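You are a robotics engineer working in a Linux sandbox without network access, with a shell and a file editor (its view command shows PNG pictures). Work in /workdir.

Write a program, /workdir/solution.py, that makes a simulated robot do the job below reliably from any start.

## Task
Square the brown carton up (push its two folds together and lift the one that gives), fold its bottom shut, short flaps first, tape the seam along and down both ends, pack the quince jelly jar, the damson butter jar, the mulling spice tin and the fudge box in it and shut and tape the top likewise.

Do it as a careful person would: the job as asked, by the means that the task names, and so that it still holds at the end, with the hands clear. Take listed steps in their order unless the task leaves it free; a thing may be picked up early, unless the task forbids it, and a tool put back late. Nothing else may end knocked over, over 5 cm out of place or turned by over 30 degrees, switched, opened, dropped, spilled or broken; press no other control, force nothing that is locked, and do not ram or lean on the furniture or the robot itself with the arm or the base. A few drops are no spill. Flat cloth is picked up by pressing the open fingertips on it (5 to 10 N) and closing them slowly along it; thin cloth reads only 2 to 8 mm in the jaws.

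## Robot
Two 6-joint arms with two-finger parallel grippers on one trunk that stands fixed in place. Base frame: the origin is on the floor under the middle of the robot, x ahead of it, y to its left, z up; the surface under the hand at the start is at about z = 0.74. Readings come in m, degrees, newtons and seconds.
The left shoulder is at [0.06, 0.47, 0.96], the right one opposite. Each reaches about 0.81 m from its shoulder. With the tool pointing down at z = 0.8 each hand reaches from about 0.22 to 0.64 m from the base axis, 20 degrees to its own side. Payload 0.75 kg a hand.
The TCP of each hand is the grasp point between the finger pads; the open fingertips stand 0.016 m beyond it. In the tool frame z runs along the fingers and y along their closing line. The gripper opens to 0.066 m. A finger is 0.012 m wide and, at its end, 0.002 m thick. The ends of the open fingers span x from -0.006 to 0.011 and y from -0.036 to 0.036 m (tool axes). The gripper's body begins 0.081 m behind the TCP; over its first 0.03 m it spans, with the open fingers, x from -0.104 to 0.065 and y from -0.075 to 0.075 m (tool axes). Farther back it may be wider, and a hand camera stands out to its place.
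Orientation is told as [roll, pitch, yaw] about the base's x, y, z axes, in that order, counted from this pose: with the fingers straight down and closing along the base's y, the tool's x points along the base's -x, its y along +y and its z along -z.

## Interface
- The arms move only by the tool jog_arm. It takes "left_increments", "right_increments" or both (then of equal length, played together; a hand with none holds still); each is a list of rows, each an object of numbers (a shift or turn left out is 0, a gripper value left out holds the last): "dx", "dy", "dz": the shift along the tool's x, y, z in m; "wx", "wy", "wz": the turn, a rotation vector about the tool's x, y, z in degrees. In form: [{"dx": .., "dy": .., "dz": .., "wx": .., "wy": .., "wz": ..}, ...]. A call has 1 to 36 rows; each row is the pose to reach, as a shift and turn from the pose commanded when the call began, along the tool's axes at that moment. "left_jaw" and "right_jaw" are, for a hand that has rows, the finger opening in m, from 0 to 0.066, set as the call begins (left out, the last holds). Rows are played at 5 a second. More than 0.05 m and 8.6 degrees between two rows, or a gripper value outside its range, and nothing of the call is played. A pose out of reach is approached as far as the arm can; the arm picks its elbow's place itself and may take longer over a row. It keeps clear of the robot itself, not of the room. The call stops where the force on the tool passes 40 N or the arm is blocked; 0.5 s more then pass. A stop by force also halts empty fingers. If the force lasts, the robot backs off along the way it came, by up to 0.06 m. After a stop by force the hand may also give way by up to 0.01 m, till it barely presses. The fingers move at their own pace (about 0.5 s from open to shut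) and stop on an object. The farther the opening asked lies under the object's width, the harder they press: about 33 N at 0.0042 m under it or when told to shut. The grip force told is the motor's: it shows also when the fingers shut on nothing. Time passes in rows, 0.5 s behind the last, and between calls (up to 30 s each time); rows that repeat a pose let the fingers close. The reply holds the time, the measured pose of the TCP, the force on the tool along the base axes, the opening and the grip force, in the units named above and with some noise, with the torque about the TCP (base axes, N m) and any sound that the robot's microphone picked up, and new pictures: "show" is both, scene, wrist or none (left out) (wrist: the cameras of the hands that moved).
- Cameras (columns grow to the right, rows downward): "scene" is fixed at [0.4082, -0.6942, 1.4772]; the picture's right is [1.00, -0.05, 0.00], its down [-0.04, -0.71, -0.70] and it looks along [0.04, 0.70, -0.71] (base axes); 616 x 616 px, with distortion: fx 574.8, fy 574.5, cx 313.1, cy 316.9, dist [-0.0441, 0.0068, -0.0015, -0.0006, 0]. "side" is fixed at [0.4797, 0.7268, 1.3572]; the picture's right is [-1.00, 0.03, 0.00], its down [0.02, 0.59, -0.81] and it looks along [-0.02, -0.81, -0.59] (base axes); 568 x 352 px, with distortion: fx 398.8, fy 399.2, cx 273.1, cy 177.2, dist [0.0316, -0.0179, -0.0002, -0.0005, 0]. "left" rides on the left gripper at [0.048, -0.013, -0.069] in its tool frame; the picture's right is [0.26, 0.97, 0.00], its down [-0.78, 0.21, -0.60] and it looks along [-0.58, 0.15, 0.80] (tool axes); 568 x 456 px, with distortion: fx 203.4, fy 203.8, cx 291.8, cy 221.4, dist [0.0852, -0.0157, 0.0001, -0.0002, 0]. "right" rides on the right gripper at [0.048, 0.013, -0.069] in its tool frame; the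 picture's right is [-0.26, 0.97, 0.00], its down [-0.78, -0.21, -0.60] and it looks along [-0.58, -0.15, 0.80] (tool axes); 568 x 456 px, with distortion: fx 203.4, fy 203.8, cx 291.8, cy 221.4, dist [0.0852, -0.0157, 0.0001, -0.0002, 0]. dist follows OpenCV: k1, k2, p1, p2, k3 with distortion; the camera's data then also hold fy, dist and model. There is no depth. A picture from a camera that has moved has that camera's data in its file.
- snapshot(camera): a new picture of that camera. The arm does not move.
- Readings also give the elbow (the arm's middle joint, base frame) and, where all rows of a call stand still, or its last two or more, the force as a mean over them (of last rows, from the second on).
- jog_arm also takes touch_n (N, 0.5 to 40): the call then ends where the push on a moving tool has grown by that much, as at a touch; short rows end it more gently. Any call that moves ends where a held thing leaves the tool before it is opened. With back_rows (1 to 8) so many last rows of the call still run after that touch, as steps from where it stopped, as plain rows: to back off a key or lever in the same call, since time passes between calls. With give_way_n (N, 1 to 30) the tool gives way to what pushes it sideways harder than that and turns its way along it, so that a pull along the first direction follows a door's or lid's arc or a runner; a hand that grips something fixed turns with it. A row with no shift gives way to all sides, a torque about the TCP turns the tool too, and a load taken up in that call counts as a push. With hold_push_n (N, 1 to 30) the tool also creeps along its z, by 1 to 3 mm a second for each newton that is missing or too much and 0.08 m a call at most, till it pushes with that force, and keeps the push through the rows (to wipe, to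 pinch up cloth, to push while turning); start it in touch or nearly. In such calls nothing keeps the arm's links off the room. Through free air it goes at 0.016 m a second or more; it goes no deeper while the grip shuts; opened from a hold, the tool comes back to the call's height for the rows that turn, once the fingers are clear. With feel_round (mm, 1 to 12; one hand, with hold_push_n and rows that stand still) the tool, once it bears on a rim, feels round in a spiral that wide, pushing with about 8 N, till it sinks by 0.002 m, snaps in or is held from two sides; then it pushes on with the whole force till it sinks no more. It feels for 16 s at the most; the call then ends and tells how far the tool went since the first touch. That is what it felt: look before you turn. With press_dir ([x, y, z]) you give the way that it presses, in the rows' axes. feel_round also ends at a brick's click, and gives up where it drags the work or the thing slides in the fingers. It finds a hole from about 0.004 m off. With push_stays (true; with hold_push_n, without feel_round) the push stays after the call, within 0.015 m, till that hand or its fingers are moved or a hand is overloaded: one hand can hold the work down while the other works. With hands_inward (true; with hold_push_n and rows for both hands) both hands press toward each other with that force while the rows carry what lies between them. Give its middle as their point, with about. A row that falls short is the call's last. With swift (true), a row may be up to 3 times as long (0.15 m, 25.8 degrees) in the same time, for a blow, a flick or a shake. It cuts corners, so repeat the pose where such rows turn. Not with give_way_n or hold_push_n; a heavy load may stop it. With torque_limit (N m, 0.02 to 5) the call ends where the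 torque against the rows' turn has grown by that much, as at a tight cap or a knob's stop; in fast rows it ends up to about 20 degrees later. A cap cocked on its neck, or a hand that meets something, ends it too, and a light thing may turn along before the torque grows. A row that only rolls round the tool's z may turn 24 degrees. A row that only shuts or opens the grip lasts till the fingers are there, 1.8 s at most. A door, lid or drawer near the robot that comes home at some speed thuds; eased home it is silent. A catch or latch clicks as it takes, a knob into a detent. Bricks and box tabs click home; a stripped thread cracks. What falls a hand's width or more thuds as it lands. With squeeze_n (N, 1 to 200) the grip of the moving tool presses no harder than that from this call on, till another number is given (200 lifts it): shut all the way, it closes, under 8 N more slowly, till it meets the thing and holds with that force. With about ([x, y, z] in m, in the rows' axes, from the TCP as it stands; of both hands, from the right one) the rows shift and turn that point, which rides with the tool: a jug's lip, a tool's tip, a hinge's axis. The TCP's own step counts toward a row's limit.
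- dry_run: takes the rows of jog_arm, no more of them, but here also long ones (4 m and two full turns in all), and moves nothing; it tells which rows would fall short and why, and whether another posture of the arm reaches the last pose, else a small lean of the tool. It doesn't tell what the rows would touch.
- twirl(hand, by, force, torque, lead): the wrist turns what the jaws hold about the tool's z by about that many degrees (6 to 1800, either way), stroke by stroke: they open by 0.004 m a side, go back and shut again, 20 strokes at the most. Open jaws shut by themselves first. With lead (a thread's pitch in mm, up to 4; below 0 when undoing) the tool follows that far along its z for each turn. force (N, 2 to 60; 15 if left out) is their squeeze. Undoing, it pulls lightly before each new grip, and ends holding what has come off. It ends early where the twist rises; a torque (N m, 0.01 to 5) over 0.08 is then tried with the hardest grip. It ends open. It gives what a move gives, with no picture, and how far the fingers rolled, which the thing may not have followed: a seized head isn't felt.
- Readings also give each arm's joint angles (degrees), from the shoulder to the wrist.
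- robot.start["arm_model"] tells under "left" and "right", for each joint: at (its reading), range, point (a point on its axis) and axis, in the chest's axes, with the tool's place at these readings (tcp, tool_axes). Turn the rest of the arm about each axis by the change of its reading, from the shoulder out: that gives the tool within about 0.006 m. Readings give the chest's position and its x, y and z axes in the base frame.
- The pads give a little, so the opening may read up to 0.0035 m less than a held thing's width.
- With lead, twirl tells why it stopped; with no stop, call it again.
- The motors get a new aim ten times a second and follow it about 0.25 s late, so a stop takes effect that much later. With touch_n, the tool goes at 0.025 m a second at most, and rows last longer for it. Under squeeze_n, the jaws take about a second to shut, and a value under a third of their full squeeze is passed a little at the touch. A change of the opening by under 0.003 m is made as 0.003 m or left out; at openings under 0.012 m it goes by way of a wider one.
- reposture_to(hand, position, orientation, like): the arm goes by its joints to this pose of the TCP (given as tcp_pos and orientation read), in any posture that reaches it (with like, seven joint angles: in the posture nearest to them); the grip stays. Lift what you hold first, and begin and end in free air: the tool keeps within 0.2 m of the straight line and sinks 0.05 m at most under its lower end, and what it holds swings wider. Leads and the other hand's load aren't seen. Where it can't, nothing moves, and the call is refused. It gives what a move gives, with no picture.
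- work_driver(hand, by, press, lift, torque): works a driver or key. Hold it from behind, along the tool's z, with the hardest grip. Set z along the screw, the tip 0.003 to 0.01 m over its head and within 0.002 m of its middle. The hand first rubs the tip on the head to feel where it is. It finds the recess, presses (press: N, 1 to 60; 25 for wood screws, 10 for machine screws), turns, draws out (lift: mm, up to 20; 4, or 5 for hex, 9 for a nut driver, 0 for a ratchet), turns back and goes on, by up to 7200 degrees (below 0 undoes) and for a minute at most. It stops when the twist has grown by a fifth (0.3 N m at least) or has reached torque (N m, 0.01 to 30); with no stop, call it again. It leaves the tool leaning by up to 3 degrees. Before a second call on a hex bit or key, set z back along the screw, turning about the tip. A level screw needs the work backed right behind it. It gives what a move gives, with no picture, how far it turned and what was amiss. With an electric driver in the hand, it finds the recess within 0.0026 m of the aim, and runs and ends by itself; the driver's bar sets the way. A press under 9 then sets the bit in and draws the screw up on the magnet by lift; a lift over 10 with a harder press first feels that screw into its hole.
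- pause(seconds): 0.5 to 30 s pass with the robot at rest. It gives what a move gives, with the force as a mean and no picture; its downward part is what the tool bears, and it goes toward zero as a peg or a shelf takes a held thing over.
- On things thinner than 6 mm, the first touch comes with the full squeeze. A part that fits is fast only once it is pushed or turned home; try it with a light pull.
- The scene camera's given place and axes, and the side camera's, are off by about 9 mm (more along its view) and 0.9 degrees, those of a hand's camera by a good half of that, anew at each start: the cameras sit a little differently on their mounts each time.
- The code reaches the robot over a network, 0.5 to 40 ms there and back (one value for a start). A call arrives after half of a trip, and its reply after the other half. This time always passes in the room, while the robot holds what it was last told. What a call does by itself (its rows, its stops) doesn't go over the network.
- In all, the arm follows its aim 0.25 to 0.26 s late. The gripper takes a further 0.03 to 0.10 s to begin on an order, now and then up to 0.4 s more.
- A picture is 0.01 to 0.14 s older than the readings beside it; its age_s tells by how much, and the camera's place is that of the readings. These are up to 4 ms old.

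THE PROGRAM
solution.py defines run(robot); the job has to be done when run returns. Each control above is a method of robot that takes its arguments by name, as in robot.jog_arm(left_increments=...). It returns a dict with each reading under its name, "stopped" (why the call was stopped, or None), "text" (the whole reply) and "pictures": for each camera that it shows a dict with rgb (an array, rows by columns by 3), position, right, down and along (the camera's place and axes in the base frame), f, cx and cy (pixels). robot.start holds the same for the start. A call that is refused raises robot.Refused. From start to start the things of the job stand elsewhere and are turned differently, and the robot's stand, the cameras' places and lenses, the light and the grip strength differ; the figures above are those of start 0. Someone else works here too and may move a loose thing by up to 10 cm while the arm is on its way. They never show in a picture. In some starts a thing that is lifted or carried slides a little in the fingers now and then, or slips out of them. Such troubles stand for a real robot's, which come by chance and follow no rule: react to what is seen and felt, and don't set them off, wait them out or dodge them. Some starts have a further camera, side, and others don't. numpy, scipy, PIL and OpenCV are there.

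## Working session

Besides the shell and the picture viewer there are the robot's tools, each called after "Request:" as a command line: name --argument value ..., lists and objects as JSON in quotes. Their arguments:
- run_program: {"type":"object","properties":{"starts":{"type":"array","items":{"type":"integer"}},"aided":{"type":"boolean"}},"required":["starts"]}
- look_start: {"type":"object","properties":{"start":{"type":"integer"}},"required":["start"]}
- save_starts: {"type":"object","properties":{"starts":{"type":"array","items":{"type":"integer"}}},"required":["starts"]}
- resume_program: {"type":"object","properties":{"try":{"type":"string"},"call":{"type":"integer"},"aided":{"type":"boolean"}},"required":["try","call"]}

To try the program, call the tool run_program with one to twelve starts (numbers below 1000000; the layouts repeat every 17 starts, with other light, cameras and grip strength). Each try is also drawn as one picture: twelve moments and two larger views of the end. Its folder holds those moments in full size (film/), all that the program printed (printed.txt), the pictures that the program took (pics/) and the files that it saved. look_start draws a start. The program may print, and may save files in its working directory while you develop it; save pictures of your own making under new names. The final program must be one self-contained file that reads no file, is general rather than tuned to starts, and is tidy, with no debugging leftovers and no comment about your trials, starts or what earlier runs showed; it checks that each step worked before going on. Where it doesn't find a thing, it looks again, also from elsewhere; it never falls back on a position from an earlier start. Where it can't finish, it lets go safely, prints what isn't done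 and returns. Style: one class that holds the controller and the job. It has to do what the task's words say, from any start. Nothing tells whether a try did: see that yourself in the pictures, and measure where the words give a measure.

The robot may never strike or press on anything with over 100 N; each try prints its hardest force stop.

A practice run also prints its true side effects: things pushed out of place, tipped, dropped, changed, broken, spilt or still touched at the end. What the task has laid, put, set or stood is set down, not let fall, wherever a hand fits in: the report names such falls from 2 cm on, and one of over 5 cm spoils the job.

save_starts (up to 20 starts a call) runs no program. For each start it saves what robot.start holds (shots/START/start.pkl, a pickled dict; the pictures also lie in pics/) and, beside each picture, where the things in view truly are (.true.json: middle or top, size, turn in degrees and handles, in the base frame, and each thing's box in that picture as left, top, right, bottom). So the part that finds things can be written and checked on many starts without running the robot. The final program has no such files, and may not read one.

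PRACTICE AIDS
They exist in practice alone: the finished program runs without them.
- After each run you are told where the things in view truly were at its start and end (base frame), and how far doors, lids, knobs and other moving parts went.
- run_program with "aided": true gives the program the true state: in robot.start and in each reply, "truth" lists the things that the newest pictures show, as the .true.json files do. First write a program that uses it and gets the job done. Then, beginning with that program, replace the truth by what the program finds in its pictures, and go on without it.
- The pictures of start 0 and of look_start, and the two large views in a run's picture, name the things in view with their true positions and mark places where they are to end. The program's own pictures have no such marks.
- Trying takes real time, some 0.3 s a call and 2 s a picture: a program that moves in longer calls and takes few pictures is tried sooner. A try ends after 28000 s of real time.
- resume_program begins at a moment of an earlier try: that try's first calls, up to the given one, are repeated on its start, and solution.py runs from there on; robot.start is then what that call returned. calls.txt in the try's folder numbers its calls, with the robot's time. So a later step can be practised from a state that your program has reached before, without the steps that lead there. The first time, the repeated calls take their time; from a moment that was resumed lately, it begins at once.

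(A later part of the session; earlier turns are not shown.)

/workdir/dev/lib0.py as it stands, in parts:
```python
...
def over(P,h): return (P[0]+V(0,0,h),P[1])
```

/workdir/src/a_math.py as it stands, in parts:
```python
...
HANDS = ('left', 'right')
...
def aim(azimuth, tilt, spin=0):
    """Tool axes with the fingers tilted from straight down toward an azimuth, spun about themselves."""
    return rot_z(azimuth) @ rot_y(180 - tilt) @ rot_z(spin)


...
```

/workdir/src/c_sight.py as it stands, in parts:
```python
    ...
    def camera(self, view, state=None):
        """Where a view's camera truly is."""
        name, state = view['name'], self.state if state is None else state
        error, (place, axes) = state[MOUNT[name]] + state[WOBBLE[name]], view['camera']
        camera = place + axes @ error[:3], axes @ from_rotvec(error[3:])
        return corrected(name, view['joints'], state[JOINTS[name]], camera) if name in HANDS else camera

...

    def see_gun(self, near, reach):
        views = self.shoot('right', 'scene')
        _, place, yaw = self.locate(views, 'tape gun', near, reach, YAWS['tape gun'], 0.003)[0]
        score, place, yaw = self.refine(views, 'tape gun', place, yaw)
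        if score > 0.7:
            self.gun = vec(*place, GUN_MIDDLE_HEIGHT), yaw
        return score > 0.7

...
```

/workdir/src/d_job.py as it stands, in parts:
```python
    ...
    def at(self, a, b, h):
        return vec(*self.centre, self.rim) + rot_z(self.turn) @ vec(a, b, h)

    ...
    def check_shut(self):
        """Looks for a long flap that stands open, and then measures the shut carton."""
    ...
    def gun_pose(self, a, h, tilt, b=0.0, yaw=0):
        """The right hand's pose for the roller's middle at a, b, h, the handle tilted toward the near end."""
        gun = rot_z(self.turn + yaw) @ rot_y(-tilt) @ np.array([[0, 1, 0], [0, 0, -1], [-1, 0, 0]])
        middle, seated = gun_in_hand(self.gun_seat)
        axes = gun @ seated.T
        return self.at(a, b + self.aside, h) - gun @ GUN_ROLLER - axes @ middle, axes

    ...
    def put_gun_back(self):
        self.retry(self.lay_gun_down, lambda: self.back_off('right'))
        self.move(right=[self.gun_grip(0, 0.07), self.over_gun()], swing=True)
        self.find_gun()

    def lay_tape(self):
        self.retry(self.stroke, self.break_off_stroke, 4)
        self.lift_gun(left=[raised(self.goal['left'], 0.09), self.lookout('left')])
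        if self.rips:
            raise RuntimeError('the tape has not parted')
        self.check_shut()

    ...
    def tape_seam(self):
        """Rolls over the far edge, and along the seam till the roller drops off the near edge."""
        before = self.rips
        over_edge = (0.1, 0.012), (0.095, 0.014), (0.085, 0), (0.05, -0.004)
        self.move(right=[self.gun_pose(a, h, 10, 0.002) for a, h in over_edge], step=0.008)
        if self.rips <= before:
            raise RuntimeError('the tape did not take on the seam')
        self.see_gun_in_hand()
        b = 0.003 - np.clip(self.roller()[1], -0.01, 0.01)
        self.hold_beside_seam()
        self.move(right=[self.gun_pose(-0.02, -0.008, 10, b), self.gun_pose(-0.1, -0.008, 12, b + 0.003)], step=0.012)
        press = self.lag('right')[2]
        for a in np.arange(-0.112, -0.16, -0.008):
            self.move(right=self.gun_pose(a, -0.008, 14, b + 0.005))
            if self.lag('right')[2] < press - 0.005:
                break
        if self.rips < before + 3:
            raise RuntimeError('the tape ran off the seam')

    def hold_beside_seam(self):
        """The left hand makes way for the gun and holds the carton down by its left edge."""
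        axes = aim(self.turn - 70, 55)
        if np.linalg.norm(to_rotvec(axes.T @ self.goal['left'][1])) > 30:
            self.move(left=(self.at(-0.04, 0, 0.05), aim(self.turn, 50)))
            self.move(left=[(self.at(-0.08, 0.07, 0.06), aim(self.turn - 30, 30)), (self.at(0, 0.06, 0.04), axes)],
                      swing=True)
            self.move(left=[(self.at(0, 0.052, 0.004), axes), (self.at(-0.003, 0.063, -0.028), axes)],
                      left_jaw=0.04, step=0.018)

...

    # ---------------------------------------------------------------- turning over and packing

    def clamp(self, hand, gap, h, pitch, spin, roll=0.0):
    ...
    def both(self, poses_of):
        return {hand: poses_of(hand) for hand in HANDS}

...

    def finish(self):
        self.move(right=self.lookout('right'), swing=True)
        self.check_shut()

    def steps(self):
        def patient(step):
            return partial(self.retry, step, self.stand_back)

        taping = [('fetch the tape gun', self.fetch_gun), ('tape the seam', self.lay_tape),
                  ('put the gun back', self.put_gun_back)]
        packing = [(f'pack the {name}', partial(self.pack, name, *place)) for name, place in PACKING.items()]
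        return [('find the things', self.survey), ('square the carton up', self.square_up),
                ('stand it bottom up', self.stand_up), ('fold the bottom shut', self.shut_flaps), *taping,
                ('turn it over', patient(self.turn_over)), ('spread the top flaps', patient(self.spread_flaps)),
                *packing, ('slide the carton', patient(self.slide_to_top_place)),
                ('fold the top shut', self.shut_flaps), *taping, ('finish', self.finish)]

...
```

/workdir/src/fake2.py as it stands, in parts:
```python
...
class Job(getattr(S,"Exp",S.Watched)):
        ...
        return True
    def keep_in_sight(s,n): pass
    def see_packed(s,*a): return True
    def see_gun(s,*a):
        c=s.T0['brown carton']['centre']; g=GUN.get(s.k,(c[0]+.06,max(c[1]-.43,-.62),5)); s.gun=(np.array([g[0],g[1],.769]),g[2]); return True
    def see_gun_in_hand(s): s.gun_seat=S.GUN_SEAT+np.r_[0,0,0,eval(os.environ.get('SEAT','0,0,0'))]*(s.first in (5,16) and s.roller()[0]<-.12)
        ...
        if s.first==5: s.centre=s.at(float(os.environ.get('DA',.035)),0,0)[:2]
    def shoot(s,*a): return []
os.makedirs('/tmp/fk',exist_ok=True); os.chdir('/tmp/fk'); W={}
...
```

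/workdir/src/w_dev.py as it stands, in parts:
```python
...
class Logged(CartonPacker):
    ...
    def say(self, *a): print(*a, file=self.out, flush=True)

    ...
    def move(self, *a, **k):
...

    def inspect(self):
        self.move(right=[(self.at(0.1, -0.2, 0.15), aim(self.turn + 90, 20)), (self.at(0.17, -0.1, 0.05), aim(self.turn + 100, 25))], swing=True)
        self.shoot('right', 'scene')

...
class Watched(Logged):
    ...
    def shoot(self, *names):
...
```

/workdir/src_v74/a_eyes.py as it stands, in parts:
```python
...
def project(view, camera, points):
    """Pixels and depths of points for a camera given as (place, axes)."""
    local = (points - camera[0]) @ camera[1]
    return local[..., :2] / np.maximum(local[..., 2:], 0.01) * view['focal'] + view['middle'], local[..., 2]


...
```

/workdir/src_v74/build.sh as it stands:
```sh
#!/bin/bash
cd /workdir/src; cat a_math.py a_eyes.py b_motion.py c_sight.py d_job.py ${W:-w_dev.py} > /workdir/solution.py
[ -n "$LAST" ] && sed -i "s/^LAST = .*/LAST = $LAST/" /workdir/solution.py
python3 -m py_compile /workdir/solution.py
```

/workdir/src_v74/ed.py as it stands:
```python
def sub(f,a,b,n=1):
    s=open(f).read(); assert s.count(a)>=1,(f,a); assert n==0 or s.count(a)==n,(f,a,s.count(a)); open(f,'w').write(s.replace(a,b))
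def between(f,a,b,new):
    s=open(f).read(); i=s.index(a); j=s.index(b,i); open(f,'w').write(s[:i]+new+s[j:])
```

```bash
cd /workdir/src; cp -r /workdir/src /workdir/src_v81; cat > /tmp/e.py <<'EOF'
from ed import *
sub('c_sight.py', '''    def see_gun(self, near, reach):''', '''    def tape_tint(self, view, places):
        """By how much the seam's lane is more orange than the card to either side of it, at each place (a, h)."""
        points = np.array([[self.at(a, b, h) for b in (-0.055, -0.045, -0.008, 0.008, 0.045, 0.055)]
                           for a, h in places])
        rgb = cv2.remap(view['rgb'], np.float32(project(view, self.camera(view), points)[0]), None, cv2.INTER_LINEAR)
        tint = np.log((rgb[..., 0] + 8) / (rgb[..., 2] + 8)).reshape(-1, 3, 2).mean(axis=2)
        return tint[:, 1] - np.maximum(tint[:, 0], tint[:, 2])

    def see_gun(self, near, reach):''')
sub('d_job.py', '''    # ---------------------------------------------------------------- turning over and packing
''', '''    def end_view(self, hand):
        """A pose from which the left hand's camera sees the near end wall, and the right hand's the far one."""
        side = 1 if hand == 'left' else -1
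        return self.at(-0.19 * side, 0.17 * side, 0.11), aim(self.turn + 26 - 90 * side, 27)

    def strip_is_whole(self, depth):
        """Whether the tape is seen all along the seam and so far down both end walls."""
        self.move(**self.both(self.end_view), swing=True)
        self.check_shut()
        near, far = self.shoot(*HANDS)
        seam = [(a, 0.001) for a in np.linspace(-0.1, 0.1, 11)]
        tints = [np.maximum(self.tape_tint(near, seam), self.tape_tint(far, seam))]
        tints += [self.tape_tint(view, [(a, -h) for h in (0.012, 0.028, depth)])
                  for view, a in ((near, -0.1135), (far, 0.1135))]
        return np.concatenate(tints).min() > 0.08

    def check_tape(self):
        """A strip that has a gap or ends short is taped over."""
        if not self.strip_is_whole(0.044):
            print('Taping again, as the strip is not whole')
            self.hold_beside_seam()
            self.lay_tape()
            self.put_gun_back()
            if not self.strip_is_whole(0.03):
                raise RuntimeError('the strip is not whole')

    # ---------------------------------------------------------------- turning over and packing
''')
between('d_job.py', '    def finish(self):', '    def steps(self):', '')
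sub('d_job.py', '''                  ('put the gun back', self.put_gun_back)]''', '''                  ('put the gun back', self.put_gun_back), ('check the tape', self.check_tape)]''')
sub('d_job.py', '''*taping, ('finish', self.finish)]''', '''*taping]''')
sub('w_dev.py', '''    def inspect(self):''', '''    def steps(self):
        s = super().steps(); a, b = s[6][1], s[7][1]
        return s[:6] + [('put back and check', lambda: (a(), b()))] + s[8:]

    def tape_tint(self, view, places):
        r = super().tape_tint(view, places)
        more = super().tape_tint(view, [(places[0][0], -h) for h in np.arange(0.005, 0.105, 0.005)]) if len(places) == 3 else r
        self.say('   tint', view['name'], np.round(100 * r.min()), np.round(100 * more).astype(int).tolist()); return r

    def inspect(self):''')
sub('fake2.py', "    def keep_in_sight(s,n): pass\n", "    def keep_in_sight(s,n): pass\n    def tape_tint(s,v,p): return np.ones(3)\n")
sub('fake2.py', "def shoot(s,*a): return []", "def shoot(s,*a): return [{}]*2 if a==S.HANDS else []")
EOF
cat ed.py; PYTHONPATH=. python3 /tmp/e.py; grep -n "def steps" -B6 -A14 d_job.py; bash build.sh; python3 fake2.py | grep -E "^(6|7|17|18) |FAIL|ok"
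```

```text
def sub(f,a,b,n=1):
    s=open(f).read(); assert s.count(a)>=1,(f,a); assert n==0 or s.count(a)==n,(f,a,s.count(a)); open(f,'w').write(s.replace(a,b))
def between(f,a,b,new):
    s=open(f).read(); i=s.index(a); j=s.index(b,i); open(f,'w').write(s[:i]+new+s[j:])
875-        self.centre, self.turn = min((self.after_tow(vec(x, y, 0)) for x in np.arange(-0.04, 0.08, 0.005)
876-                                      for y in np.arange(-0.2, -0.015, 0.005)), key=self.miss_of_top_place)
877-        self.move(right=corner(-0.004, -0.025), step=0.012)
878-        self.move(right=[corner(0.015, -0.025), corner(0.025, 0.1)])
879-        self.find_carton(shift=0.015, turn=8, shear=1)
880-
881:    def steps(self):
882-        def patient(step):
883-            return partial(self.retry, step, self.stand_back)
884-
885-        taping = [('fetch the tape gun', self.fetch_gun), ('tape the seam', self.lay_tape),
886-                  ('put the gun back', self.put_gun_back), ('check the tape', self.check_tape)]
887-        packing = [(f'pack the {name}', partial(self.pack, name, *place)) for name, place in PACKING.items()]
888-        return [('find the things', self.survey), ('square the carton up', self.square_up),
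889-                ('stand it bottom up', self.stand_up), ('fold the bottom shut', self.shut_flaps), *taping,
890-                ('turn it over', patient(self.turn_over)), ('spread the top flaps', patient(self.spread_flaps)),
891-                *packing, ('slide the carton', patient(self.slide_to_top_place)),
892-                ('fold the top shut', self.shut_flaps), *taping]
893-
894-    def set_down(self, hand):
895-        """Puts down what a hand holds: the gun and the goods where they came from, the carton where it is."""
0 ok 559; 1 ok 535; 2 ok 579; 3 ok 559; 4 ok 549; 5 ok 551; 6 ok 512; 7 ok 516; 8 ok 561; 9 ok 575; 10 ok 574; 11 ok 508; 12 ok 572; 13 ok 576; 14 ok 551; 15 ok 513; 16 ok 575; 
7 roll_over 1669 right gun : 4:13
```

```bash
cd /workdir/src; cat > /tmp/e.py <<'EOF'
from ed import *
sub('d_job.py', '''        over_edge = (0.1, 0.012), (0.095, 0.014), (0.085, 0), (0.05, -0.004)
        self.move(right=[self.gun_pose(a, h, 10, 0.002) for a, h in over_edge], step=0.008)
        if self.rips <= before:
            raise RuntimeError('the tape did not take on the seam')
        self.see_gun_in_hand()
''', '''        for stretch in (((0.1, 0.012), (0.095, 0.014)), ((0.085, 0), (0.05, -0.004))):
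            self.move(right=[self.gun_pose(a, h, 10, 0.002) for a, h in stretch], step=0.008)
            self.see_gun_in_hand()
        if self.rips <= before:
            raise RuntimeError('the tape did not take on the seam')
''')
sub('d_job.py', "self.goal['left'][1])) > 30:", "self.goal['left'][1])) > 18:")
EOF
PYTHONPATH=. python3 /tmp/e.py; bash build.sh; python3 fake2.py 0 4 13| grep -E "^(5|6|7|16|17|18) |FAIL|ok"; grep -n "^LAST\|^OFFSET\|^FAULTS" /workdir/solution.py
```

```text
0 ok 561; 4 ok 550; 13 ok 577; 
7 roll_over 1669 right gun : 4:13
16 hold_beside_seam 1536 hands : 0:29
16 lift_gun 1487 left fast joint : 0:-21 4:-20 13:-20
2120:FAULTS = {}
2121:LAST = 99
2123:OFFSET = None
```

```bash
cd /workdir; sed -i 's/^OFFSET = None/OFFSET = -0.022/' solution.py; grep -n "^OFFSET" solution.py
```

```text
2123:OFFSET = -0.022
```

Request:
run_program --starts '[450,451,452,453,454,455,456,457]' --aided true

```text
start 450: the program ran to its end; ended at 777 s after 651 calls; force stops 0; side effects: none; picture: runs/082_start450/film.png
truly, at the start (base frame, m): brown carton middle [0.42, -0.14, 0.742], turned -90.0 degrees; quince jelly jar middle [0.514, 0.244, 0.784], turned -85.0 degrees; brown carton inside top [0.375, -0.14, 0.818], turned -90.0 degrees; damson butter jar middle [0.512, 0.154, 0.784], turned -85.0 degrees; mulling spice tin middle [0.414, 0.245, 0.773], turned -99.0 degrees; fudge box middle [0.412, 0.155, 0.766], turned -88.0 degrees; brown carton left bottom flap middle [0.335, -0.105, 0.748], turned to 0.0 degrees (shut 90.0, open 0.0); brown carton front bottom flap middle [0.331, -0.14, 0.742], turned to 0.0 degrees (shut 90.0, open 0.0); brown carton left wall middle [0.42, -0.105, 0.748], turned to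 2.0 degrees (shut 90.0, open 0.0); brown carton back bottom flap middle [0.331, -0.29, 0.751], turned to 0.0 degrees (shut 90.0, open 0.0); brown carton left top flap middle [0.505, -0.105, 0.748], turned to 0.0 degrees (shut 90.0, open 0.0); brown carton front top flap middle [0.509, -0.14, 0.742], turned to 0.0 degrees (shut 90.0, open 0.0); brown carton back wall middle [0.42, -0.29, 0.751], turned to 178.0 degrees (shut 90.0, open 0.0); brown carton right bottom flap middle [0.335, -0.325, 0.744], turned to -0.0 degrees (shut 90.0, open 0.0); brown carton right wall middle [0.42, -0.325, 0.744], turned to 2.0 degrees (shut 90.0, open 0.0); brown carton back top flap middle [0.509, -0.29, 0.751], turned to 0.0 degrees (shut 90.0, open 0.0)
truly, at the end (base frame, m): brown carton middle [0.345, -0.214, 0.792], turned 146.0 degrees; brown carton right top flap middle [0.326, -0.108, 0.839], turned to 90.0 degrees (shut 90.0, open 0.0); brown carton left top flap middle [0.448, -0.19, 0.839], turned to 89.9 degrees (shut 90.0, open 0.0); brown carton right wall middle [0.294, -0.087, 0.792], turned to 89.5 degrees (shut 90.0, open 0.0); brown carton back top flap middle [0.408, -0.117, 0.843], turned to 90.3 degrees (shut 90.0, open 0.0); brown carton left wall middle [0.48, -0.211, 0.792], turned to 89.5 degrees (shut 90.0, open 0.0); brown carton front top flap middle [0.366, -0.182, 0.844], turned to 88.8 degrees (shut 90.0, open 0.0); brown carton back wall middle [0.429, -0.085, 0.792], turned to 90.5 degrees (shut 90.0, open 0.0); preserves board middle [0.463, 0.2, 0.744], turned -91.0 degrees; red tape gun middle [0.529, -0.583, 0.769], turned -7.0 degrees; brown carton front bottom flap middle [0.366, -0.182, 0.742], turned to 90.0 degrees (shut 90.0, open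 0.0); carton leaflet middle [0.764, -0.188, 0.873], turned -90.0 degrees
truly, parts that move: brown carton left bottom flap turns from 90 (shut) to 0 (open) degrees: 0 at the start, 0 to 105.3 on the way, 89.7 at the end; brown carton front bottom flap turns from 90 (shut) to 0 (open) degrees: 0 at the start, -5.1 to 90.3 on the way, 90 at the end; brown carton left wall turns from 90 (shut) to 0 (open) degrees: 2 at the start, 2 to 135 on the way, 89.5 at the end; brown carton back bottom flap turns from 90 (shut) to 0 (open) degrees: 0 at the start, -1.5 to 90.3 on the way, 90 at the end; brown carton left top flap turns from 90 (shut) to 0 (open) degrees: 0 at the start, -2 to 99.6 on the way, 89.9 at the end; brown carton front top flap turns from 90 (shut) to 0 (open) degrees: 0 at the start, -110.5 to 90.3 on the way, 88.8 at the end; brown carton back wall turns from 90 (shut) to 0 (open) degrees: 178 at the start, 45 to 178 on the way, 90.5 at the end; brown carton right bottom flap turns from 90 (shut) to 0 (open) degrees: -0 at the start, -0 to 107.8 on the way, 89.7 at the end
Taping again, as the strip is not whole

start 451: the program ran to its end; ended at 665 s after 546 calls; force stops 0; side effects: none; picture: runs/082_start451/film.png
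truly, at the start (base frame, m): brown carton middle [0.37, -0.19, 0.742], turned -90.0 degrees; quince jelly jar middle [0.327, 0.146, 0.784], turned 99.0 degrees; brown carton inside top [0.325, -0.19, 0.818], turned -90.0 degrees; damson butter jar middle [0.322, 0.236, 0.784], turned 99.0 degrees; mulling spice tin middle [0.427, 0.152, 0.773], turned 85.0 degrees; fudge box middle [0.422, 0.242, 0.766], turned 96.0 degrees; preserves board middle [0.375, 0.194, 0.744], turned 93.0 degrees; brown carton left bottom flap middle [0.285, -0.155, 0.748], turned to 0.0 degrees (shut 90.0, open 0.0); brown carton left wall middle [0.37, -0.155, 0.748], turned to 2.0 degrees (shut 90.0, open 0.0); brown carton front bottom flap middle [0.281, -0.19, 0.742], turned to 0.0 degrees (shut 90.0, open 0.0); brown carton left top flap middle [0.455, -0.155, 0.748], turned to 0.0 degrees (shut 90.0, open 0.0); brown carton front top flap middle [0.459, -0.19, 0.742], turned to 0.0 degrees (shut 90.0, open 0.0); brown carton back bottom flap middle [0.281, -0.34, 0.751], turned to 0.0 degrees (shut 90.0, open 0.0); brown carton back wall middle [0.37, -0.34, 0.751], turned to 178.0 degrees (shut 90.0, open 0.0); brown carton right bottom flap middle [0.285, -0.375, 0.744], turned to -0.0 degrees (shut 90.0, open 0.0); brown carton right wall middle [0.37, -0.375, 0.744], turned to 2.0 degrees (shut 90.0, open 0.0)
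truly, at the end (base frame, m): brown carton middle [0.347, -0.215, 0.792], turned 145.0 degrees; preserves board middle [0.375, 0.194, 0.744], turned 93.0 degrees; brown carton left top flap middle [0.449, -0.194, 0.839], turned to 90.0 degrees (shut 90.0, open 0.0); brown carton right top flap middle [0.33, -0.108, 0.839], turned to 90.0 degrees (shut 90.0, open 0.0); brown carton left wall middle [0.481, -0.215, 0.792], turned to 88.3 degrees (shut 90.0, open 0.0); brown carton right wall middle [0.298, -0.087, 0.792], turned to 88.3 degrees (shut 90.0, open 0.0); brown carton front top flap middle [0.369, -0.184, 0.843], turned to 90.3 degrees (shut 90.0, open 0.0); brown carton back top flap middle [0.41, -0.118, 0.843], turned to 90.3 degrees (shut 90.0, open 0.0); brown carton back wall middle [0.432, -0.087, 0.792], turned to 91.7 degrees (shut 90.0, open 0.0); red tape gun middle [0.421, -0.63, 0.769], turned 17.0 degrees; brown carton front bottom flap middle [0.369, -0.184, 0.742], turned to 90.0 degrees (shut 90.0, open 0.0); carton leaflet middle [0.71, -0.264, 0.873], turned -80.0 degrees
truly, parts that move: brown carton left bottom flap turns from 90 (shut) to 0 (open) degrees: 0 at the start, 0 to 105.4 on the way, 89.7 at the end; brown carton left wall turns from 90 (shut) to 0 (open) degrees: 2 at the start, 2 to 135 on the way, 88.3 at the end; brown carton front bottom flap turns from 90 (shut) to 0 (open) degrees: 0 at the start, -4.9 to 90.3 on the way, 90 at the end; brown carton left top flap turns from 90 (shut) to 0 (open) degrees: 0 at the start, -2 to 101 on the way, 90 at the end; brown carton front top flap turns from 90 (shut) to 0 (open) degrees: 0 at the start, -112.7 to 90.3 on the way, 90.3 at the end; brown carton back bottom flap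 turns from 90 (shut) to 0 (open) degrees: 0 at the start, -1.5 to 90.3 on the way, 90 at the end; brown carton back wall turns from 90 (shut) to 0 (open) degrees: 178 at the start, 45 to 178 on the way, 91.7 at the end; brown carton right bottom flap turns from 90 (shut) to 0 (open) degrees: -0 at the start, -0 to 110.8 on the way, 89.7 at the end

start 452: the program ran to its end; ended at 666 s after 547 calls; force stops 0; side effects: none; picture: runs/082_start452/film.png
truly, at the start (base frame, m): brown carton middle [0.37, -0.24, 0.742], turned -90.0 degrees; quince jelly jar middle [0.421, 0.183, 0.784], turned -115.0 degrees; brown carton inside top [0.325, -0.24, 0.818], turned -90.0 degrees; damson butter jar middle [0.375, 0.106, 0.784], turned -115.0 degrees; mulling spice tin middle [0.335, 0.234, 0.773], turned -129.0 degrees; fudge box middle [0.289, 0.157, 0.766], turned -118.0 degrees; preserves board middle [0.355, 0.17, 0.744], turned -121.0 degrees; brown carton left wall middle [0.37, -0.205, 0.748], turned to 2.0 degrees (shut 90.0, open 0.0); brown carton left top flap middle [0.455, -0.205, 0.748], turned to 0.0 degrees (shut 90.0, open 0.0); brown carton front top flap middle [0.459, -0.24, 0.742], turned to 0.0 degrees (shut 90.0, open 0.0); brown carton left bottom flap middle [0.285, -0.205, 0.748], turned to 0.0 degrees (shut 90.0, open 0.0); brown carton front bottom flap middle [0.281, -0.24, 0.742], turned to 0.0 degrees (shut 90.0, open 0.0); brown carton back wall middle [0.37, -0.39, 0.751], turned to 178.0 degrees (shut 90.0, open 0.0); brown carton back top flap middle [0.459, -0.39, 0.751], turned to 0.0 degrees (shut 90.0, open 0.0); brown carton back bottom flap middle [0.281, -0.39, 0.751], turned to 0.0 degrees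 (shut 90.0, open 0.0); brown carton right wall middle [0.37, -0.425, 0.744], turned to 2.0 degrees (shut 90.0, open 0.0)
truly, at the end (base frame, m): brown carton middle [0.341, -0.22, 0.792], turned 147.0 degrees; preserves board middle [0.355, 0.17, 0.744], turned -121.0 degrees; brown carton left top flap middle [0.446, -0.196, 0.839], turned to 90.0 degrees (shut 90.0, open 0.0); brown carton right top flap middle [0.322, -0.117, 0.839], turned to 90.0 degrees (shut 90.0, open 0.0); brown carton left wall middle [0.478, -0.218, 0.792], turned to 90.8 degrees (shut 90.0, open 0.0); brown carton right wall middle [0.291, -0.095, 0.792], turned to 90.8 degrees (shut 90.0, open 0.0); brown carton front top flap middle [0.362, -0.188, 0.843], turned to 90.2 degrees (shut 90.0, open 0.0); brown carton back top flap middle [0.406, -0.125, 0.843], turned to 90.3 degrees (shut 90.0, open 0.0); brown carton back wall middle [0.427, -0.093, 0.792], turned to 89.2 degrees (shut 90.0, open 0.0); carton leaflet middle [0.713, -0.296, 0.873], turned -81.0 degrees; red tape gun middle [0.438, -0.666, 0.769], turned -16.0 degrees
truly, parts that move: brown carton left wall turns from 90 (shut) to 0 (open) degrees: 2 at the start, 2 to 135 on the way, 90.8 at the end; brown carton left top flap turns from 90 (shut) to 0 (open) degrees: 0 at the start, -2.3 to 106.4 on the way, 90 at the end; brown carton front top flap turns from 90 (shut) to 0 (open) degrees: 0 at the start, -111.3 to 90.3 on the way, 90.2 at the end; brown carton left bottom flap turns from 90 (shut) to 0 (open) degrees: 0 at the start, 0 to 103.5 on the way, 89.7 at the end; brown carton front bottom flap turns from 90 (shut) to 0 (open) degrees: 0 at the start, -5.8 to 90.3 on the way, 89.6 at the end; brown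 carton back wall turns from 90 (shut) to 0 (open) degrees: 178 at the start, 45 to 178 on the way, 89.2 at the end; brown carton back top flap turns from 90 (shut) to 0 (open) degrees: 0 at the start, -104.6 to 90.3 on the way, 90.3 at the end; brown carton back bottom flap turns from 90 (shut) to 0 (open) degrees: 0 at the start, -0.5 to 90.3 on the way, 90 at the end

start 453: the program ran to its end; ended at 587 s after 508 calls; force stops 0; side effects: none; picture: runs/082_start453/film.png
truly, at the start (base frame, m): brown carton middle [0.42, -0.04, 0.742], turned -90.0 degrees; quince jelly jar middle [0.421, 0.304, 0.784], turned 176.0 degrees; brown carton inside top [0.375, -0.04, 0.818], turned -90.0 degrees; damson butter jar middle [0.333, 0.32, 0.784], turned 176.0 degrees; mulling spice tin middle [0.439, 0.402, 0.773], turned 162.0 degrees; fudge box middle [0.351, 0.418, 0.766], turned 173.0 degrees; brown carton left bottom flap middle [0.335, -0.005, 0.748], turned to 0.0 degrees (shut 90.0, open 0.0); brown carton front bottom flap middle [0.331, -0.04, 0.742], turned to 0.0 degrees (shut 90.0, open 0.0); brown carton left wall middle [0.42, -0.005, 0.748], turned to 2.0 degrees (shut 90.0, open 0.0); preserves board middle [0.386, 0.361, 0.744], turned 170.0 degrees; brown carton back bottom flap middle [0.331, -0.19, 0.751], turned to 0.0 degrees (shut 90.0, open 0.0); brown carton left top flap middle [0.505, -0.005, 0.748], turned to 0.0 degrees (shut 90.0, open 0.0); brown carton back wall middle [0.42, -0.19, 0.751], turned to 178.0 degrees (shut 90.0, open 0.0); brown carton front top flap middle [0.509, -0.04, 0.742], turned to 0.0 degrees (shut 90.0, open 0.0); brown carton back top flap middle [0.509, -0.19, 0.751],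 turned to 0.0 degrees (shut 90.0, open 0.0)
truly, at the end (base frame, m): brown carton middle [0.348, -0.22, 0.792], turned 148.0 degrees; red tape gun middle [0.466, -0.387, 0.769], turned -6.0 degrees; brown carton left top flap middle [0.45, -0.194, 0.839], turned to 90.0 degrees (shut 90.0, open 0.0); brown carton right top flap middle [0.326, -0.115, 0.839], turned to 90.0 degrees (shut 90.0, open 0.0); brown carton left wall middle [0.483, -0.214, 0.792], turned to 89.4 degrees (shut 90.0, open 0.0); brown carton right wall middle [0.294, -0.094, 0.792], turned to 89.4 degrees (shut 90.0, open 0.0); brown carton front top flap middle [0.368, -0.187, 0.843], turned to 90.3 degrees (shut 90.0, open 0.0); brown carton back top flap middle [0.408, -0.121, 0.843], turned to 90.3 degrees (shut 90.0, open 0.0); brown carton back wall middle [0.429, -0.089, 0.792], turned to 90.6 degrees (shut 90.0, open 0.0); preserves board middle [0.386, 0.361, 0.744], turned 170.0 degrees
truly, parts that move: brown carton left bottom flap turns from 90 (shut) to 0 (open) degrees: 0 at the start, 0 to 102.9 on the way, 89.7 at the end; brown carton front bottom flap turns from 90 (shut) to 0 (open) degrees: 0 at the start, -5.5 to 90.3 on the way, 89.9 at the end; brown carton left wall turns from 90 (shut) to 0 (open) degrees: 2 at the start, 2 to 135 on the way, 89.4 at the end; brown carton back bottom flap turns from 90 (shut) to 0 (open) degrees: 0 at the start, -1.5 to 90.3 on the way, 90 at the end; brown carton left top flap turns from 90 (shut) to 0 (open) degrees: 0 at the start, -1.9 to 102.2 on the way, 90 at the end; brown carton back wall turns from 90 (shut) to 0 (open) degrees: 178 at the start, 45 to 178 on the way, 90.6 at the end; brown carton front top flap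 turns from 90 (shut) to 0 (open) degrees: 0 at the start, -113 to 90.3 on the way, 90.3 at the end; brown carton back top flap turns from 90 (shut) to 0 (open) degrees: 0 at the start, -109.2 to 90.3 on the way, 90.3 at the end

start 454: the program ran to its end; ended at 431 s after 280 calls; force stops 0; side effects: none; picture: runs/082_start454/film.png
truly, at the start (base frame, m): brown carton middle [0.37, -0.19, 0.742], turned -90.0 degrees; quince jelly jar middle [0.354, 0.142, 0.784], turned 107.0 degrees; brown carton inside top [0.325, -0.19, 0.818], turned -90.0 degrees; damson butter jar middle [0.336, 0.23, 0.784], turned 107.0 degrees; mulling spice tin middle [0.452, 0.161, 0.773], turned 93.0 degrees; fudge box middle [0.434, 0.25, 0.766], turned 104.0 degrees; brown carton left wall middle [0.37, -0.155, 0.748], turned to 2.0 degrees (shut 90.0, open 0.0); brown carton left bottom flap middle [0.285, -0.155, 0.748], turned to 0.0 degrees (shut 90.0, open 0.0); brown carton front bottom flap middle [0.281, -0.19, 0.742], turned to 0.0 degrees (shut 90.0, open 0.0); brown carton left top flap middle [0.455, -0.155, 0.748], turned to 0.0 degrees (shut 90.0, open 0.0); brown carton back wall middle [0.37, -0.34, 0.751], turned to 178.0 degrees (shut 90.0, open 0.0); brown carton front top flap middle [0.459, -0.19, 0.742], turned to 0.0 degrees (shut 90.0, open 0.0); brown carton back bottom flap middle [0.281, -0.34, 0.751], turned to 0.0 degrees (shut 90.0, open 0.0); brown carton back top flap middle [0.459, -0.34, 0.751], turned to 0.0 degrees (shut 90.0, open 0.0); preserves board middle [0.394, 0.196, 0.744], turned 101.0 degrees; carton leaflet middle [0.695, -0.234, 0.873], turned -98.0 degrees
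truly, at the end (base frame, m): brown carton middle [0.329, -0.187, 0.866], turned -21.0 degrees; quince jelly jar middle [0.354, 0.142, 0.784], turned 107.0 degrees; brown carton inside top [0.356, -0.115, 0.911], turned -21.0 degrees; damson butter jar middle [0.336, 0.23, 0.784], turned 107.0 degrees; mulling spice tin middle [0.452, 0.161, 0.773], turned 93.0 degrees; fudge box middle [0.434, 0.25, 0.766], turned 104.0 degrees; brown carton left bottom flap middle [0.287, -0.089, 0.913], turned to 90.0 degrees (shut 90.0, open 0.0); brown carton right bottom flap middle [0.425, -0.141, 0.913], turned to 90.0 degrees (shut 90.0, open 0.0); brown carton left wall middle [0.251, -0.075, 0.866], turned to 89.8 degrees (shut 90.0, open 0.0); brown carton right wall middle [0.461, -0.154, 0.866], turned to 89.8 degrees (shut 90.0, open 0.0); brown carton back bottom flap middle [0.37, -0.079, 0.917], turned to 90.3 degrees (shut 90.0, open 0.0); brown carton front bottom flap middle [0.342, -0.151, 0.918], turned to 89.1 degrees (shut 90.0, open 0.0); brown carton back wall middle [0.383, -0.043, 0.866], turned to 90.2 degrees (shut 90.0, open 0.0); carton leaflet middle [0.695, -0.234, 0.873], turned -98.0 degrees; brown carton left top flap middle [0.251, -0.075, 0.782], turned to 0.0 degrees (shut 90.0, open 0.0); brown carton right top flap middle [0.461, -0.154, 0.782], turned to 0.0 degrees (shut 90.0, open 0.0)
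truly, parts that move: brown carton left wall turns from 90 (shut) to 0 (open) degrees: 2 at the start, 2 to 135 on the way, 89.8 at the end; brown carton left bottom flap turns from 90 (shut) to 0 (open) degrees: 0 at the start, 0 to 105.6 on the way, 90 at the end; brown carton front bottom flap turns from 90 (shut) to 0 (open) degrees: 0 at the start, -5.4 to 90.3 on the way, 89.1 at the end; brown carton left top flap turns from 90 (shut) to 0 (open) degrees: 0 at the start, 0 to 0 on the way, 0 at the end; brown carton back wall turns from 90 (shut) to 0 (open) degrees: 178 at the start, 45 to 178 on the way, 90.2 at the end; brown carton front top flap turns from 90 (shut) to 0 (open) degrees: 0 at the start, 0 to 5.2 on the way, 1.9 at the end; brown carton back bottom flap turns from 90 (shut) to 0 (open) degrees: 0 at the start, -1.5 to 90.3 on the way, 90.3 at the end; brown carton back top flap turns from 90 (shut) to 0 (open) degrees: 0 at the start, -2.4 to 2.5 on the way, 0.7 at the end
Taping again, as the strip is not whole

start 455: the program ran to its end; ended at 218 s after 170 calls; force stops 1, the hardest at 40 N; side effects: gift carton front bottom is still touched; gift carton left bottom is still touched; gift carton back bottom is still touched; gift carton right bottom is still touched; picture: runs/082_start455/film.png
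truly, at the start (base frame, m): brown carton middle [0.37, -0.24, 0.742], turned -90.0 degrees; quince jelly jar middle [0.508, 0.187, 0.784], turned -89.0 degrees; brown carton inside top [0.325, -0.24, 0.818], turned -90.0 degrees; damson butter jar middle [0.5, 0.097, 0.784], turned -89.0 degrees; mulling spice tin middle [0.409, 0.196, 0.773], turned -103.0 degrees; fudge box middle [0.401, 0.106, 0.766], turned -92.0 degrees; brown carton left bottom flap middle [0.285, -0.205, 0.748], turned to 0.0 degrees (shut 90.0, open 0.0); brown carton left wall middle [0.37, -0.205, 0.748], turned to 2.0 degrees (shut 90.0, open 0.0); brown carton front bottom flap middle [0.281, -0.24, 0.742], turned to 0.0 degrees (shut 90.0, open 0.0); brown carton left top flap middle [0.455, -0.205, 0.748], turned to 0.0 degrees (shut 90.0, open 0.0); brown carton front top flap middle [0.459, -0.24, 0.742], turned to 0.0 degrees (shut 90.0, open 0.0); preserves board middle [0.454, 0.146, 0.744], turned -95.0 degrees; brown carton back bottom flap middle [0.281, -0.39, 0.751], turned to 0.0 degrees (shut 90.0, open 0.0); brown carton back wall middle [0.37, -0.39, 0.751], turned to 178.0 degrees (shut 90.0, open 0.0); carton leaflet middle [0.636, -0.181, 0.873], turned -89.0 degrees; brown carton back top flap middle [0.459, -0.39, 0.751], turned to 0.0 degrees (shut 90.0, open 0.0)
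truly, at the end (base frame, m): brown carton middle [0.482, -0.214, 1.068], turned -21.0 degrees; quince jelly jar middle [0.508, 0.187, 0.784], turned -89.0 degrees; brown carton inside top [0.475, -0.131, 1.101], turned -21.0 degrees; damson butter jar middle [0.5, 0.097, 0.784], turned -89.0 degrees; mulling spice tin middle [0.409, 0.196, 0.773], turned -103.0 degrees; fudge box middle [0.401, 0.106, 0.766], turned -92.0 degrees; brown carton right bottom flap middle [0.536, -0.152, 1.15], turned to 115.5 degrees (shut 90.0, open 0.0); brown carton left bottom flap middle [0.434, -0.117, 1.042], turned to 104.7 degrees (shut 90.0, open 0.0); brown carton front bottom flap middle [0.419, -0.198, 1.128], turned to -4.2 degrees (shut 90.0, open 0.0); brown carton back wall middle [0.533, -0.069, 1.077], turned to 91.7 degrees (shut 90.0, open 0.0); brown carton right wall middle [0.579, -0.168, 1.154], turned to 88.3 degrees (shut 90.0, open 0.0); brown carton left wall middle [0.437, -0.114, 0.99], turned to 88.3 degrees (shut 90.0, open 0.0); brown carton back bottom flap middle [0.475, -0.04, 1.136], turned to -16.3 degrees (shut 90.0, open 0.0); brown carton front top flap middle [0.545, -0.232, 1.008], turned to -0.5 degrees (shut 90.0, open 0.0); brown carton back top flap middle [0.596, -0.087, 1.016], turned to 0.3 degrees (shut 90.0, open 0.0); brown carton right top flap middle [0.639, -0.185, 1.097], turned to -0.0 degrees (shut 90.0, open 0.0)
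truly, parts that move: brown carton left bottom flap turns from 90 (shut) to 0 (open) degrees: 0 at the start, 0 to 107.6 on the way, 104.7 at the end; brown carton left wall turns from 90 (shut) to 0 (open) degrees: 2 at the start, 2 to 135 on the way, 88.3 at the end; brown carton front bottom flap turns from 90 (shut) to 0 (open) degrees: 0 at the start, -5.3 to 1.2 on the way, -4.2 at the end; brown carton left top flap turns from 90 (shut) to 0 (open) degrees: 0 at the start, 0 to 0 on the way, 0 at the end; brown carton front top flap turns from 90 (shut) to 0 (open) degrees: 0 at the start, -0.5 to 3 on the way, -0.5 at the end; brown carton back bottom flap turns from 90 (shut) to 0 (open) degrees: 0 at the start, -27.4 to 64.1 on the way, -16.3 at the end; brown carton back wall turns from 90 (shut) to 0 (open) degrees: 178 at the start, 45 to 178 on the way, 91.7 at the end; brown carton back top flap turns from 90 (shut) to 0 (open) degrees: 0 at the start, -0.4 to 2.7 on the way, 0.3 at the end
Trying again, as the right arm was blocked
Trying again, as the carton is not to be seen
Trying again, as the carton is not to be seen

start 456: the program ran to its end; ended at 647 s after 546 calls; force stops 0; side effects: none; picture: runs/082_start456/film.png
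truly, at the start (base frame, m): brown carton middle [0.47, -0.14, 0.742], turned -90.0 degrees; quince jelly jar middle [0.399, 0.205, 0.784], turned 94.0 degrees; brown carton inside top [0.425, -0.14, 0.818], turned -90.0 degrees; damson butter jar middle [0.402, 0.295, 0.784], turned 94.0 degrees; mulling spice tin middle [0.499, 0.202, 0.773], turned 80.0 degrees; fudge box middle [0.502, 0.292, 0.766], turned 91.0 degrees; brown carton left bottom flap middle [0.385, -0.105, 0.748], turned to 0.0 degrees (shut 90.0, open 0.0); brown carton front bottom flap middle [0.381, -0.14, 0.742], turned to 0.0 degrees (shut 90.0, open 0.0); preserves board middle [0.45, 0.249, 0.744], turned 88.0 degrees; brown carton left wall middle [0.47, -0.105, 0.748], turned to 2.0 degrees (shut 90.0, open 0.0); brown carton back bottom flap middle [0.381, -0.29, 0.751], turned to 0.0 degrees (shut 90.0, open 0.0); brown carton left top flap middle [0.555, -0.105, 0.748], turned to 0.0 degrees (shut 90.0, open 0.0); brown carton right bottom flap middle [0.385, -0.325, 0.744], turned to -0.0 degrees (shut 90.0, open 0.0); brown carton back wall middle [0.47, -0.29, 0.751], turned to 178.0 degrees (shut 90.0, open 0.0); brown carton front top flap middle [0.559, -0.14, 0.742], turned to 0.0 degrees (shut 90.0, open 0.0); brown carton right wall middle [0.47, -0.325, 0.744], turned to 2.0 degrees (shut 90.0, open 0.0)
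truly, at the end (base frame, m): brown carton middle [0.357, -0.185, 0.792], turned 143.0 degrees; brown carton left top flap middle [0.459, -0.167, 0.839], turned to 90.0 degrees (shut 90.0, open 0.0); brown carton right top flap middle [0.342, -0.078, 0.839], turned to 90.0 degrees (shut 90.0, open 0.0); brown carton left wall middle [0.491, -0.189, 0.792], turned to 88.4 degrees (shut 90.0, open 0.0); brown carton right wall middle [0.311, -0.056, 0.792], turned to 88.4 degrees (shut 90.0, open 0.0); brown carton front top flap middle [0.379, -0.155, 0.843], turned to 90.2 degrees (shut 90.0, open 0.0); preserves board middle [0.451, 0.249, 0.744], turned 88.0 degrees; brown carton back top flap middle [0.422, -0.09, 0.843], turned to 90.3 degrees (shut 90.0, open 0.0); brown carton back wall middle [0.445, -0.059, 0.792], turned to 91.6 degrees (shut 90.0, open 0.0); red tape gun middle [0.554, -0.57, 0.769], turned 6.0 degrees
truly, parts that move: brown carton left bottom flap turns from 90 (shut) to 0 (open) degrees: 0 at the start, 0 to 105.3 on the way, 89.7 at the end; brown carton front bottom flap turns from 90 (shut) to 0 (open) degrees: 0 at the start, -6.4 to 90.3 on the way, 90 at the end; brown carton left wall turns from 90 (shut) to 0 (open) degrees: 2 at the start, 2 to 135 on the way, 88.4 at the end; brown carton back bottom flap turns from 90 (shut) to 0 (open) degrees: 0 at the start, -0.8 to 90.3 on the way, 90 at the end; brown carton left top flap turns from 90 (shut) to 0 (open) degrees: 0 at the start, -2.2 to 99.6 on the way, 90 at the end; brown carton right bottom flap turns from 90 (shut) to 0 (open) degrees: -0 at the start, -0 to 109.4 on the way, 89.7 at the end; brown carton back wall turns from 90 (shut) to 0 (open) degrees: 178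 at the start, 45 to 178 on the way, 91.6 at the end; brown carton front top flap turns from 90 (shut) to 0 (open) degrees: 0 at the start, -111.2 to 90.3 on the way, 90.2 at the end

start 457: the program ran to its end; ended at 573 s after 513 calls; force stops 0; side effects: none; picture: runs/082_start457/film.png
truly, at the start (base frame, m): brown carton middle [0.37, -0.09, 0.742], turned -90.0 degrees; quince jelly jar middle [0.442, 0.271, 0.784], turned 91.0 degrees; brown carton inside top [0.325, -0.09, 0.818], turned -90.0 degrees; damson butter jar middle [0.45, 0.36, 0.784], turned 91.0 degrees; mulling spice tin middle [0.542, 0.262, 0.773], turned 77.0 degrees; fudge box middle [0.55, 0.351, 0.766], turned 88.0 degrees; brown carton left wall middle [0.37, -0.055, 0.748], turned to 2.0 degrees (shut 90.0, open 0.0); brown carton left bottom flap middle [0.285, -0.055, 0.748], turned to 0.0 degrees (shut 90.0, open 0.0); brown carton front bottom flap middle [0.281, -0.09, 0.742], turned to 0.0 degrees (shut 90.0, open 0.0); brown carton left top flap middle [0.455, -0.055, 0.748], turned to 0.0 degrees (shut 90.0, open 0.0); brown carton front top flap middle [0.459, -0.09, 0.742], turned to 0.0 degrees (shut 90.0, open 0.0); brown carton back wall middle [0.37, -0.24, 0.751], turned to 178.0 degrees (shut 90.0, open 0.0); brown carton back bottom flap middle [0.281, -0.24, 0.751], turned to 0.0 degrees (shut 90.0, open 0.0); brown carton back top flap middle [0.459, -0.24, 0.751], turned to 0.0 degrees (shut 90.0, open 0.0); brown carton right wall middle [0.37, -0.275, 0.744], turned to 2.0 degrees (shut 90.0, open 0.0); preserves board middle [0.496, 0.311, 0.744], turned 85.0 degrees
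truly, at the end (base frame, m): brown carton middle [0.35, -0.217, 0.792], turned 145.0 degrees; red tape gun middle [0.461, -0.508, 0.769], turned -17.0 degrees; brown carton left top flap middle [0.452, -0.196, 0.839], turned to 90.0 degrees (shut 90.0, open 0.0); brown carton right top flap middle [0.332, -0.11, 0.839], turned to 90.0 degrees (shut 90.0, open 0.0); brown carton left wall middle [0.484, -0.217, 0.792], turned to 88.2 degrees (shut 90.0, open 0.0); brown carton right wall middle [0.3, -0.089, 0.792], turned to 88.2 degrees (shut 90.0, open 0.0); brown carton front top flap middle [0.371, -0.186, 0.843], turned to 90.3 degrees (shut 90.0, open 0.0); brown carton back top flap middle [0.412, -0.12, 0.843], turned to 90.3 degrees (shut 90.0, open 0.0); brown carton back wall middle [0.434, -0.089, 0.792], turned to 91.8 degrees (shut 90.0, open 0.0); preserves board middle [0.496, 0.311, 0.744], turned 85.0 degrees; carton leaflet middle [0.7, -0.033, 0.873], turned -72.0 degrees
truly, parts that move: brown carton left wall turns from 90 (shut) to 0 (open) degrees: 2 at the start, 2 to 135 on the way, 88.2 at the end; brown carton left bottom flap turns from 90 (shut) to 0 (open) degrees: 0 at the start, 0 to 104.9 on the way, 89.7 at the end; brown carton front bottom flap turns from 90 (shut) to 0 (open) degrees: 0 at the start, -6.1 to 90.3 on the way, 90 at the end; brown carton left top flap turns from 90 (shut) to 0 (open) degrees: 0 at the start, -2.3 to 102.1 on the way, 90 at the end; brown carton front top flap turns from 90 (shut) to 0 (open) degrees: 0 at the start, -109 to 90.3 on the way, 90.3 at the end; brown carton back wall turns from 90 (shut) to 0 (open) degrees: 178 at the start, 45 to 178 on the way, 91.8 at the end; brown carton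 back bottom flap turns from 90 (shut) to 0 (open) degrees: 0 at the start, -1.5 to 90.3 on the way, 90.1 at the end; brown carton back top flap turns from 90 (shut) to 0 (open) degrees: 0 at the start, -108.1 to 90.3 on the way, 90.3 at the end
```

```bash
cd /workdir/runs; for r in 082_start*; do echo "== $r: $(awk '/^=== [0-9]/{s=$2} /LOST|BAD|RETRY|Error|=== END|=== FAI/{print s": "substr($0,1,90)}' $r/out.txt | tr -s ' ' | tr '\n' ';')"; grep "tint" $r/out.txt | awk '{n++; if (n%4==1) {m=$3} else if (n%4==2) printf("  seam %s %s\n", m, $3); else print}' | sed 's/,//g'; done
```

```text
== 082_start450: 18: === FAILED Traceback (most recent call last):;18: raise RuntimeError('the strip is not whole');18: RuntimeError: the strip is not whole;
  seam -39.0 -70.0
   tint left 103.0 [139 121 111 107 114 104 99 104 102 106 80 40 11 1 -4 -4 0 -1 -5 -1]
   tint right 76.0 [77 80 78 74 75 77 76 77 77 75 56 28 7 -2 -2 -2 -2 -3 -3 -2]
  seam -46.0 -71.0
   tint left 81.0 [108 85 86 74 78 76 67 72 85 87 83 85 77 80 76 70 72 80 73 76]
   tint right 69.0 [79 75 75 74 75 75 77 74 69 70 70 73 79 78 79 80 86 89 88 75]
  seam -45.0 -92.0
   tint left 70.0 [108 82 82 76 72 70 68 72 81 91 88 82 83 83 79 77 68 64 81 77]
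   tint right 76.0 [80 74 77 75 75 77 75 76 73 73 71 72 79 77 79 80 83 91 84 78]
== 082_start451: 18: === END 664.0;
  seam -15.0 -57.0
   tint left 114.0 [122 120 113 115 114 115 114 115 115 114 90 38 6 -1 -2 -2 -1 -3 -1 -1]
   tint right 61.0 [57 70 66 70 67 67 71 64 62 63 47 23 6 -1 -3 -4 -3 -4 -2 -3]
  seam -9.0 -55.0
   tint left 81.0 [98 103 97 91 87 89 85 82 81 79 79 79 77 73 78 73 73 75 74 66]
   tint right 49.0 [43 53 51 52 53 56 61 63 66 61 65 70 66 70 73 74 75 69 66 50]
== 082_start452: 18: === END 664.9;
  seam -25.0 -59.0
   tint left 119.0 [121 126 123 120 118 119 120 121 120 108 77 32 7 -1 -3 -3 -2 -1 -2 -2]
   tint right 76.0 [73 79 77 78 79 77 77 77 77 73 58 33 12 2 -1 -3 -4 -3 -2 -2]
  seam -27.0 -58.0
   tint left 96.0 [98 104 103 105 102 103 101 95 95 89 91 91 87 85 82 83 81 82 77 40]
   tint right 55.0 [51 55 59 58 59 62 64 68 71 70 70 78 81 83 83 87 92 95 85 72]
== 082_start453: 18: === END 586.1;
  seam -60.0 -55.0
   tint left 114.0 [133 119 119 111 113 123 110 111 114 108 84 46 12 5 4 2 -1 -1 -3 3]
   tint right 53.0 [49 52 53 52 55 59 63 65 69 68 56 28 9 0 -1 0 -1 -3 -3 -3]
  seam -70.0 -54.0
   tint left 91.0 [132 92 97 100 92 92 98 97 88 91 92 106 84 85 93 100 85 80 84 59]
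   tint right 78.0 [95 80 78 78 78 79 79 79 77 81 78 86 87 89 88 87 87 81 84 76]
== 082_start454: 6: === FAILED Traceback (most recent call last):;6: raise RuntimeError('the strip is not whole');6: RuntimeError: the strip is not whole;
  seam -30.0 -54.0
   tint left 120.0 [126 120 122 121 122 122 123 118 122 114 83 32 6 0 -3 -2 -4 -3 -3 -3]
   tint right 69.0 [65 71 72 70 70 68 69 68 71 67 54 31 8 1 -1 -2 -2 -2 -3 -2]
  seam -26.0 -47.0
   tint left 120.0 [126 121 123 116 118 122 119 121 119 119 87 38 7 0 -2 -2 -2 -3 -3 -2]
   tint right 69.0 [67 75 73 71 69 69 69 69 70 65 52 24 7 -1 -1 -2 -2 -4 -3 -3]
== 082_start455: 3: see#11 ag[72 17 7 12] 0.6s [ 387 -114] A-23 sk-2 fl[ 59 0 100 0] ERR[ 2 7 -5 -5][;3: RETRY the right arm was blocked;3: see#13 ag[-12 -18 20 52] 6.5s [ 401 -131] A-20 sk-3 fl[ 81 9 81 -21] ERR[18 -3 0 ;3: see#14 LOST ag[0 0 0 0] 5.8s [ 401 -131] A-20 sk-3 fl[ 81 9 81 -21] ERR[-135 23 ;3: see#15 LOST ag[0 0 0 0] 5.9s [ 401 -131] A-20 sk-3 fl[ 81 9 81 -21] ERR[-117 26 ;3: RETRY the carton is not to be seen;3: see#16 LOST ag[0 0 0 0] 6.3s [ 401 -131] A-20 sk-3 fl[ 60 9 60 -21] ERR[-125 17 ;3: see#17 LOST ag[0 0 0 0] 6.2s [ 401 -131] A-20 sk-3 fl[ 60 9 60 -21] ERR[-105 21 ;3: RETRY the carton is not to be seen;3: see#18 LOST ag[0 0 0 0] 6.5s [ 401 -131] A-20 sk-3 fl[ 60 9 60 -21] ERR[-108 13 ;3: see#19 LOST ag[0 0 0 0] 6.4s [ 401 -131] A-20 sk-3 fl[ 60 9 60 -21] ERR[-89 14 -1 ;3: === FAILED Traceback (most recent call last):;3: raise RuntimeError(f'the {name} is not to be seen');3: RuntimeError: the carton is not to be seen;
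== 082_start456: 18: === END 646.7;
  seam 5.0 -52.0
   tint left 76.0 [101 99 94 91 89 85 82 78 76 70 59 29 5 -1 -2 -2 -2 -4 0 0]
   tint right 66.0 [50 66 65 66 69 67 71 72 69 68 51 26 8 -1 -2 -3 -2 -5 -2 -1]
  seam -2.0 -46.0
   tint left 45.0 [83 62 54 47 47 44 41 40 50 63 68 70 66 66 68 69 72 72 69 47]
   tint right 59.0 [58 71 62 64 60 60 63 60 60 59 62 62 65 64 67 68 76 83 71 52]
== 082_start457: 18: === END 572.5;
  seam -51.0 -68.0
   tint left 112.0 [116 122 118 120 117 115 120 116 112 107 84 39 8 0 -2 -2 0 -3 -1 0]
   tint right 47.0 [49 52 53 52 50 46 48 48 48 46 37 20 5 0 -2 -1 -2 -5 1 -4]
  seam -54.0 -52.0
   tint left 90.0 [97 118 98 96 96 92 89 88 89 88 89 88 87 86 84 84 82 78 74 53]
   tint right 70.0 [61 79 69 70 69 72 71 69 70 66 70 66 74 76 77 73 83 86 81 45]
```

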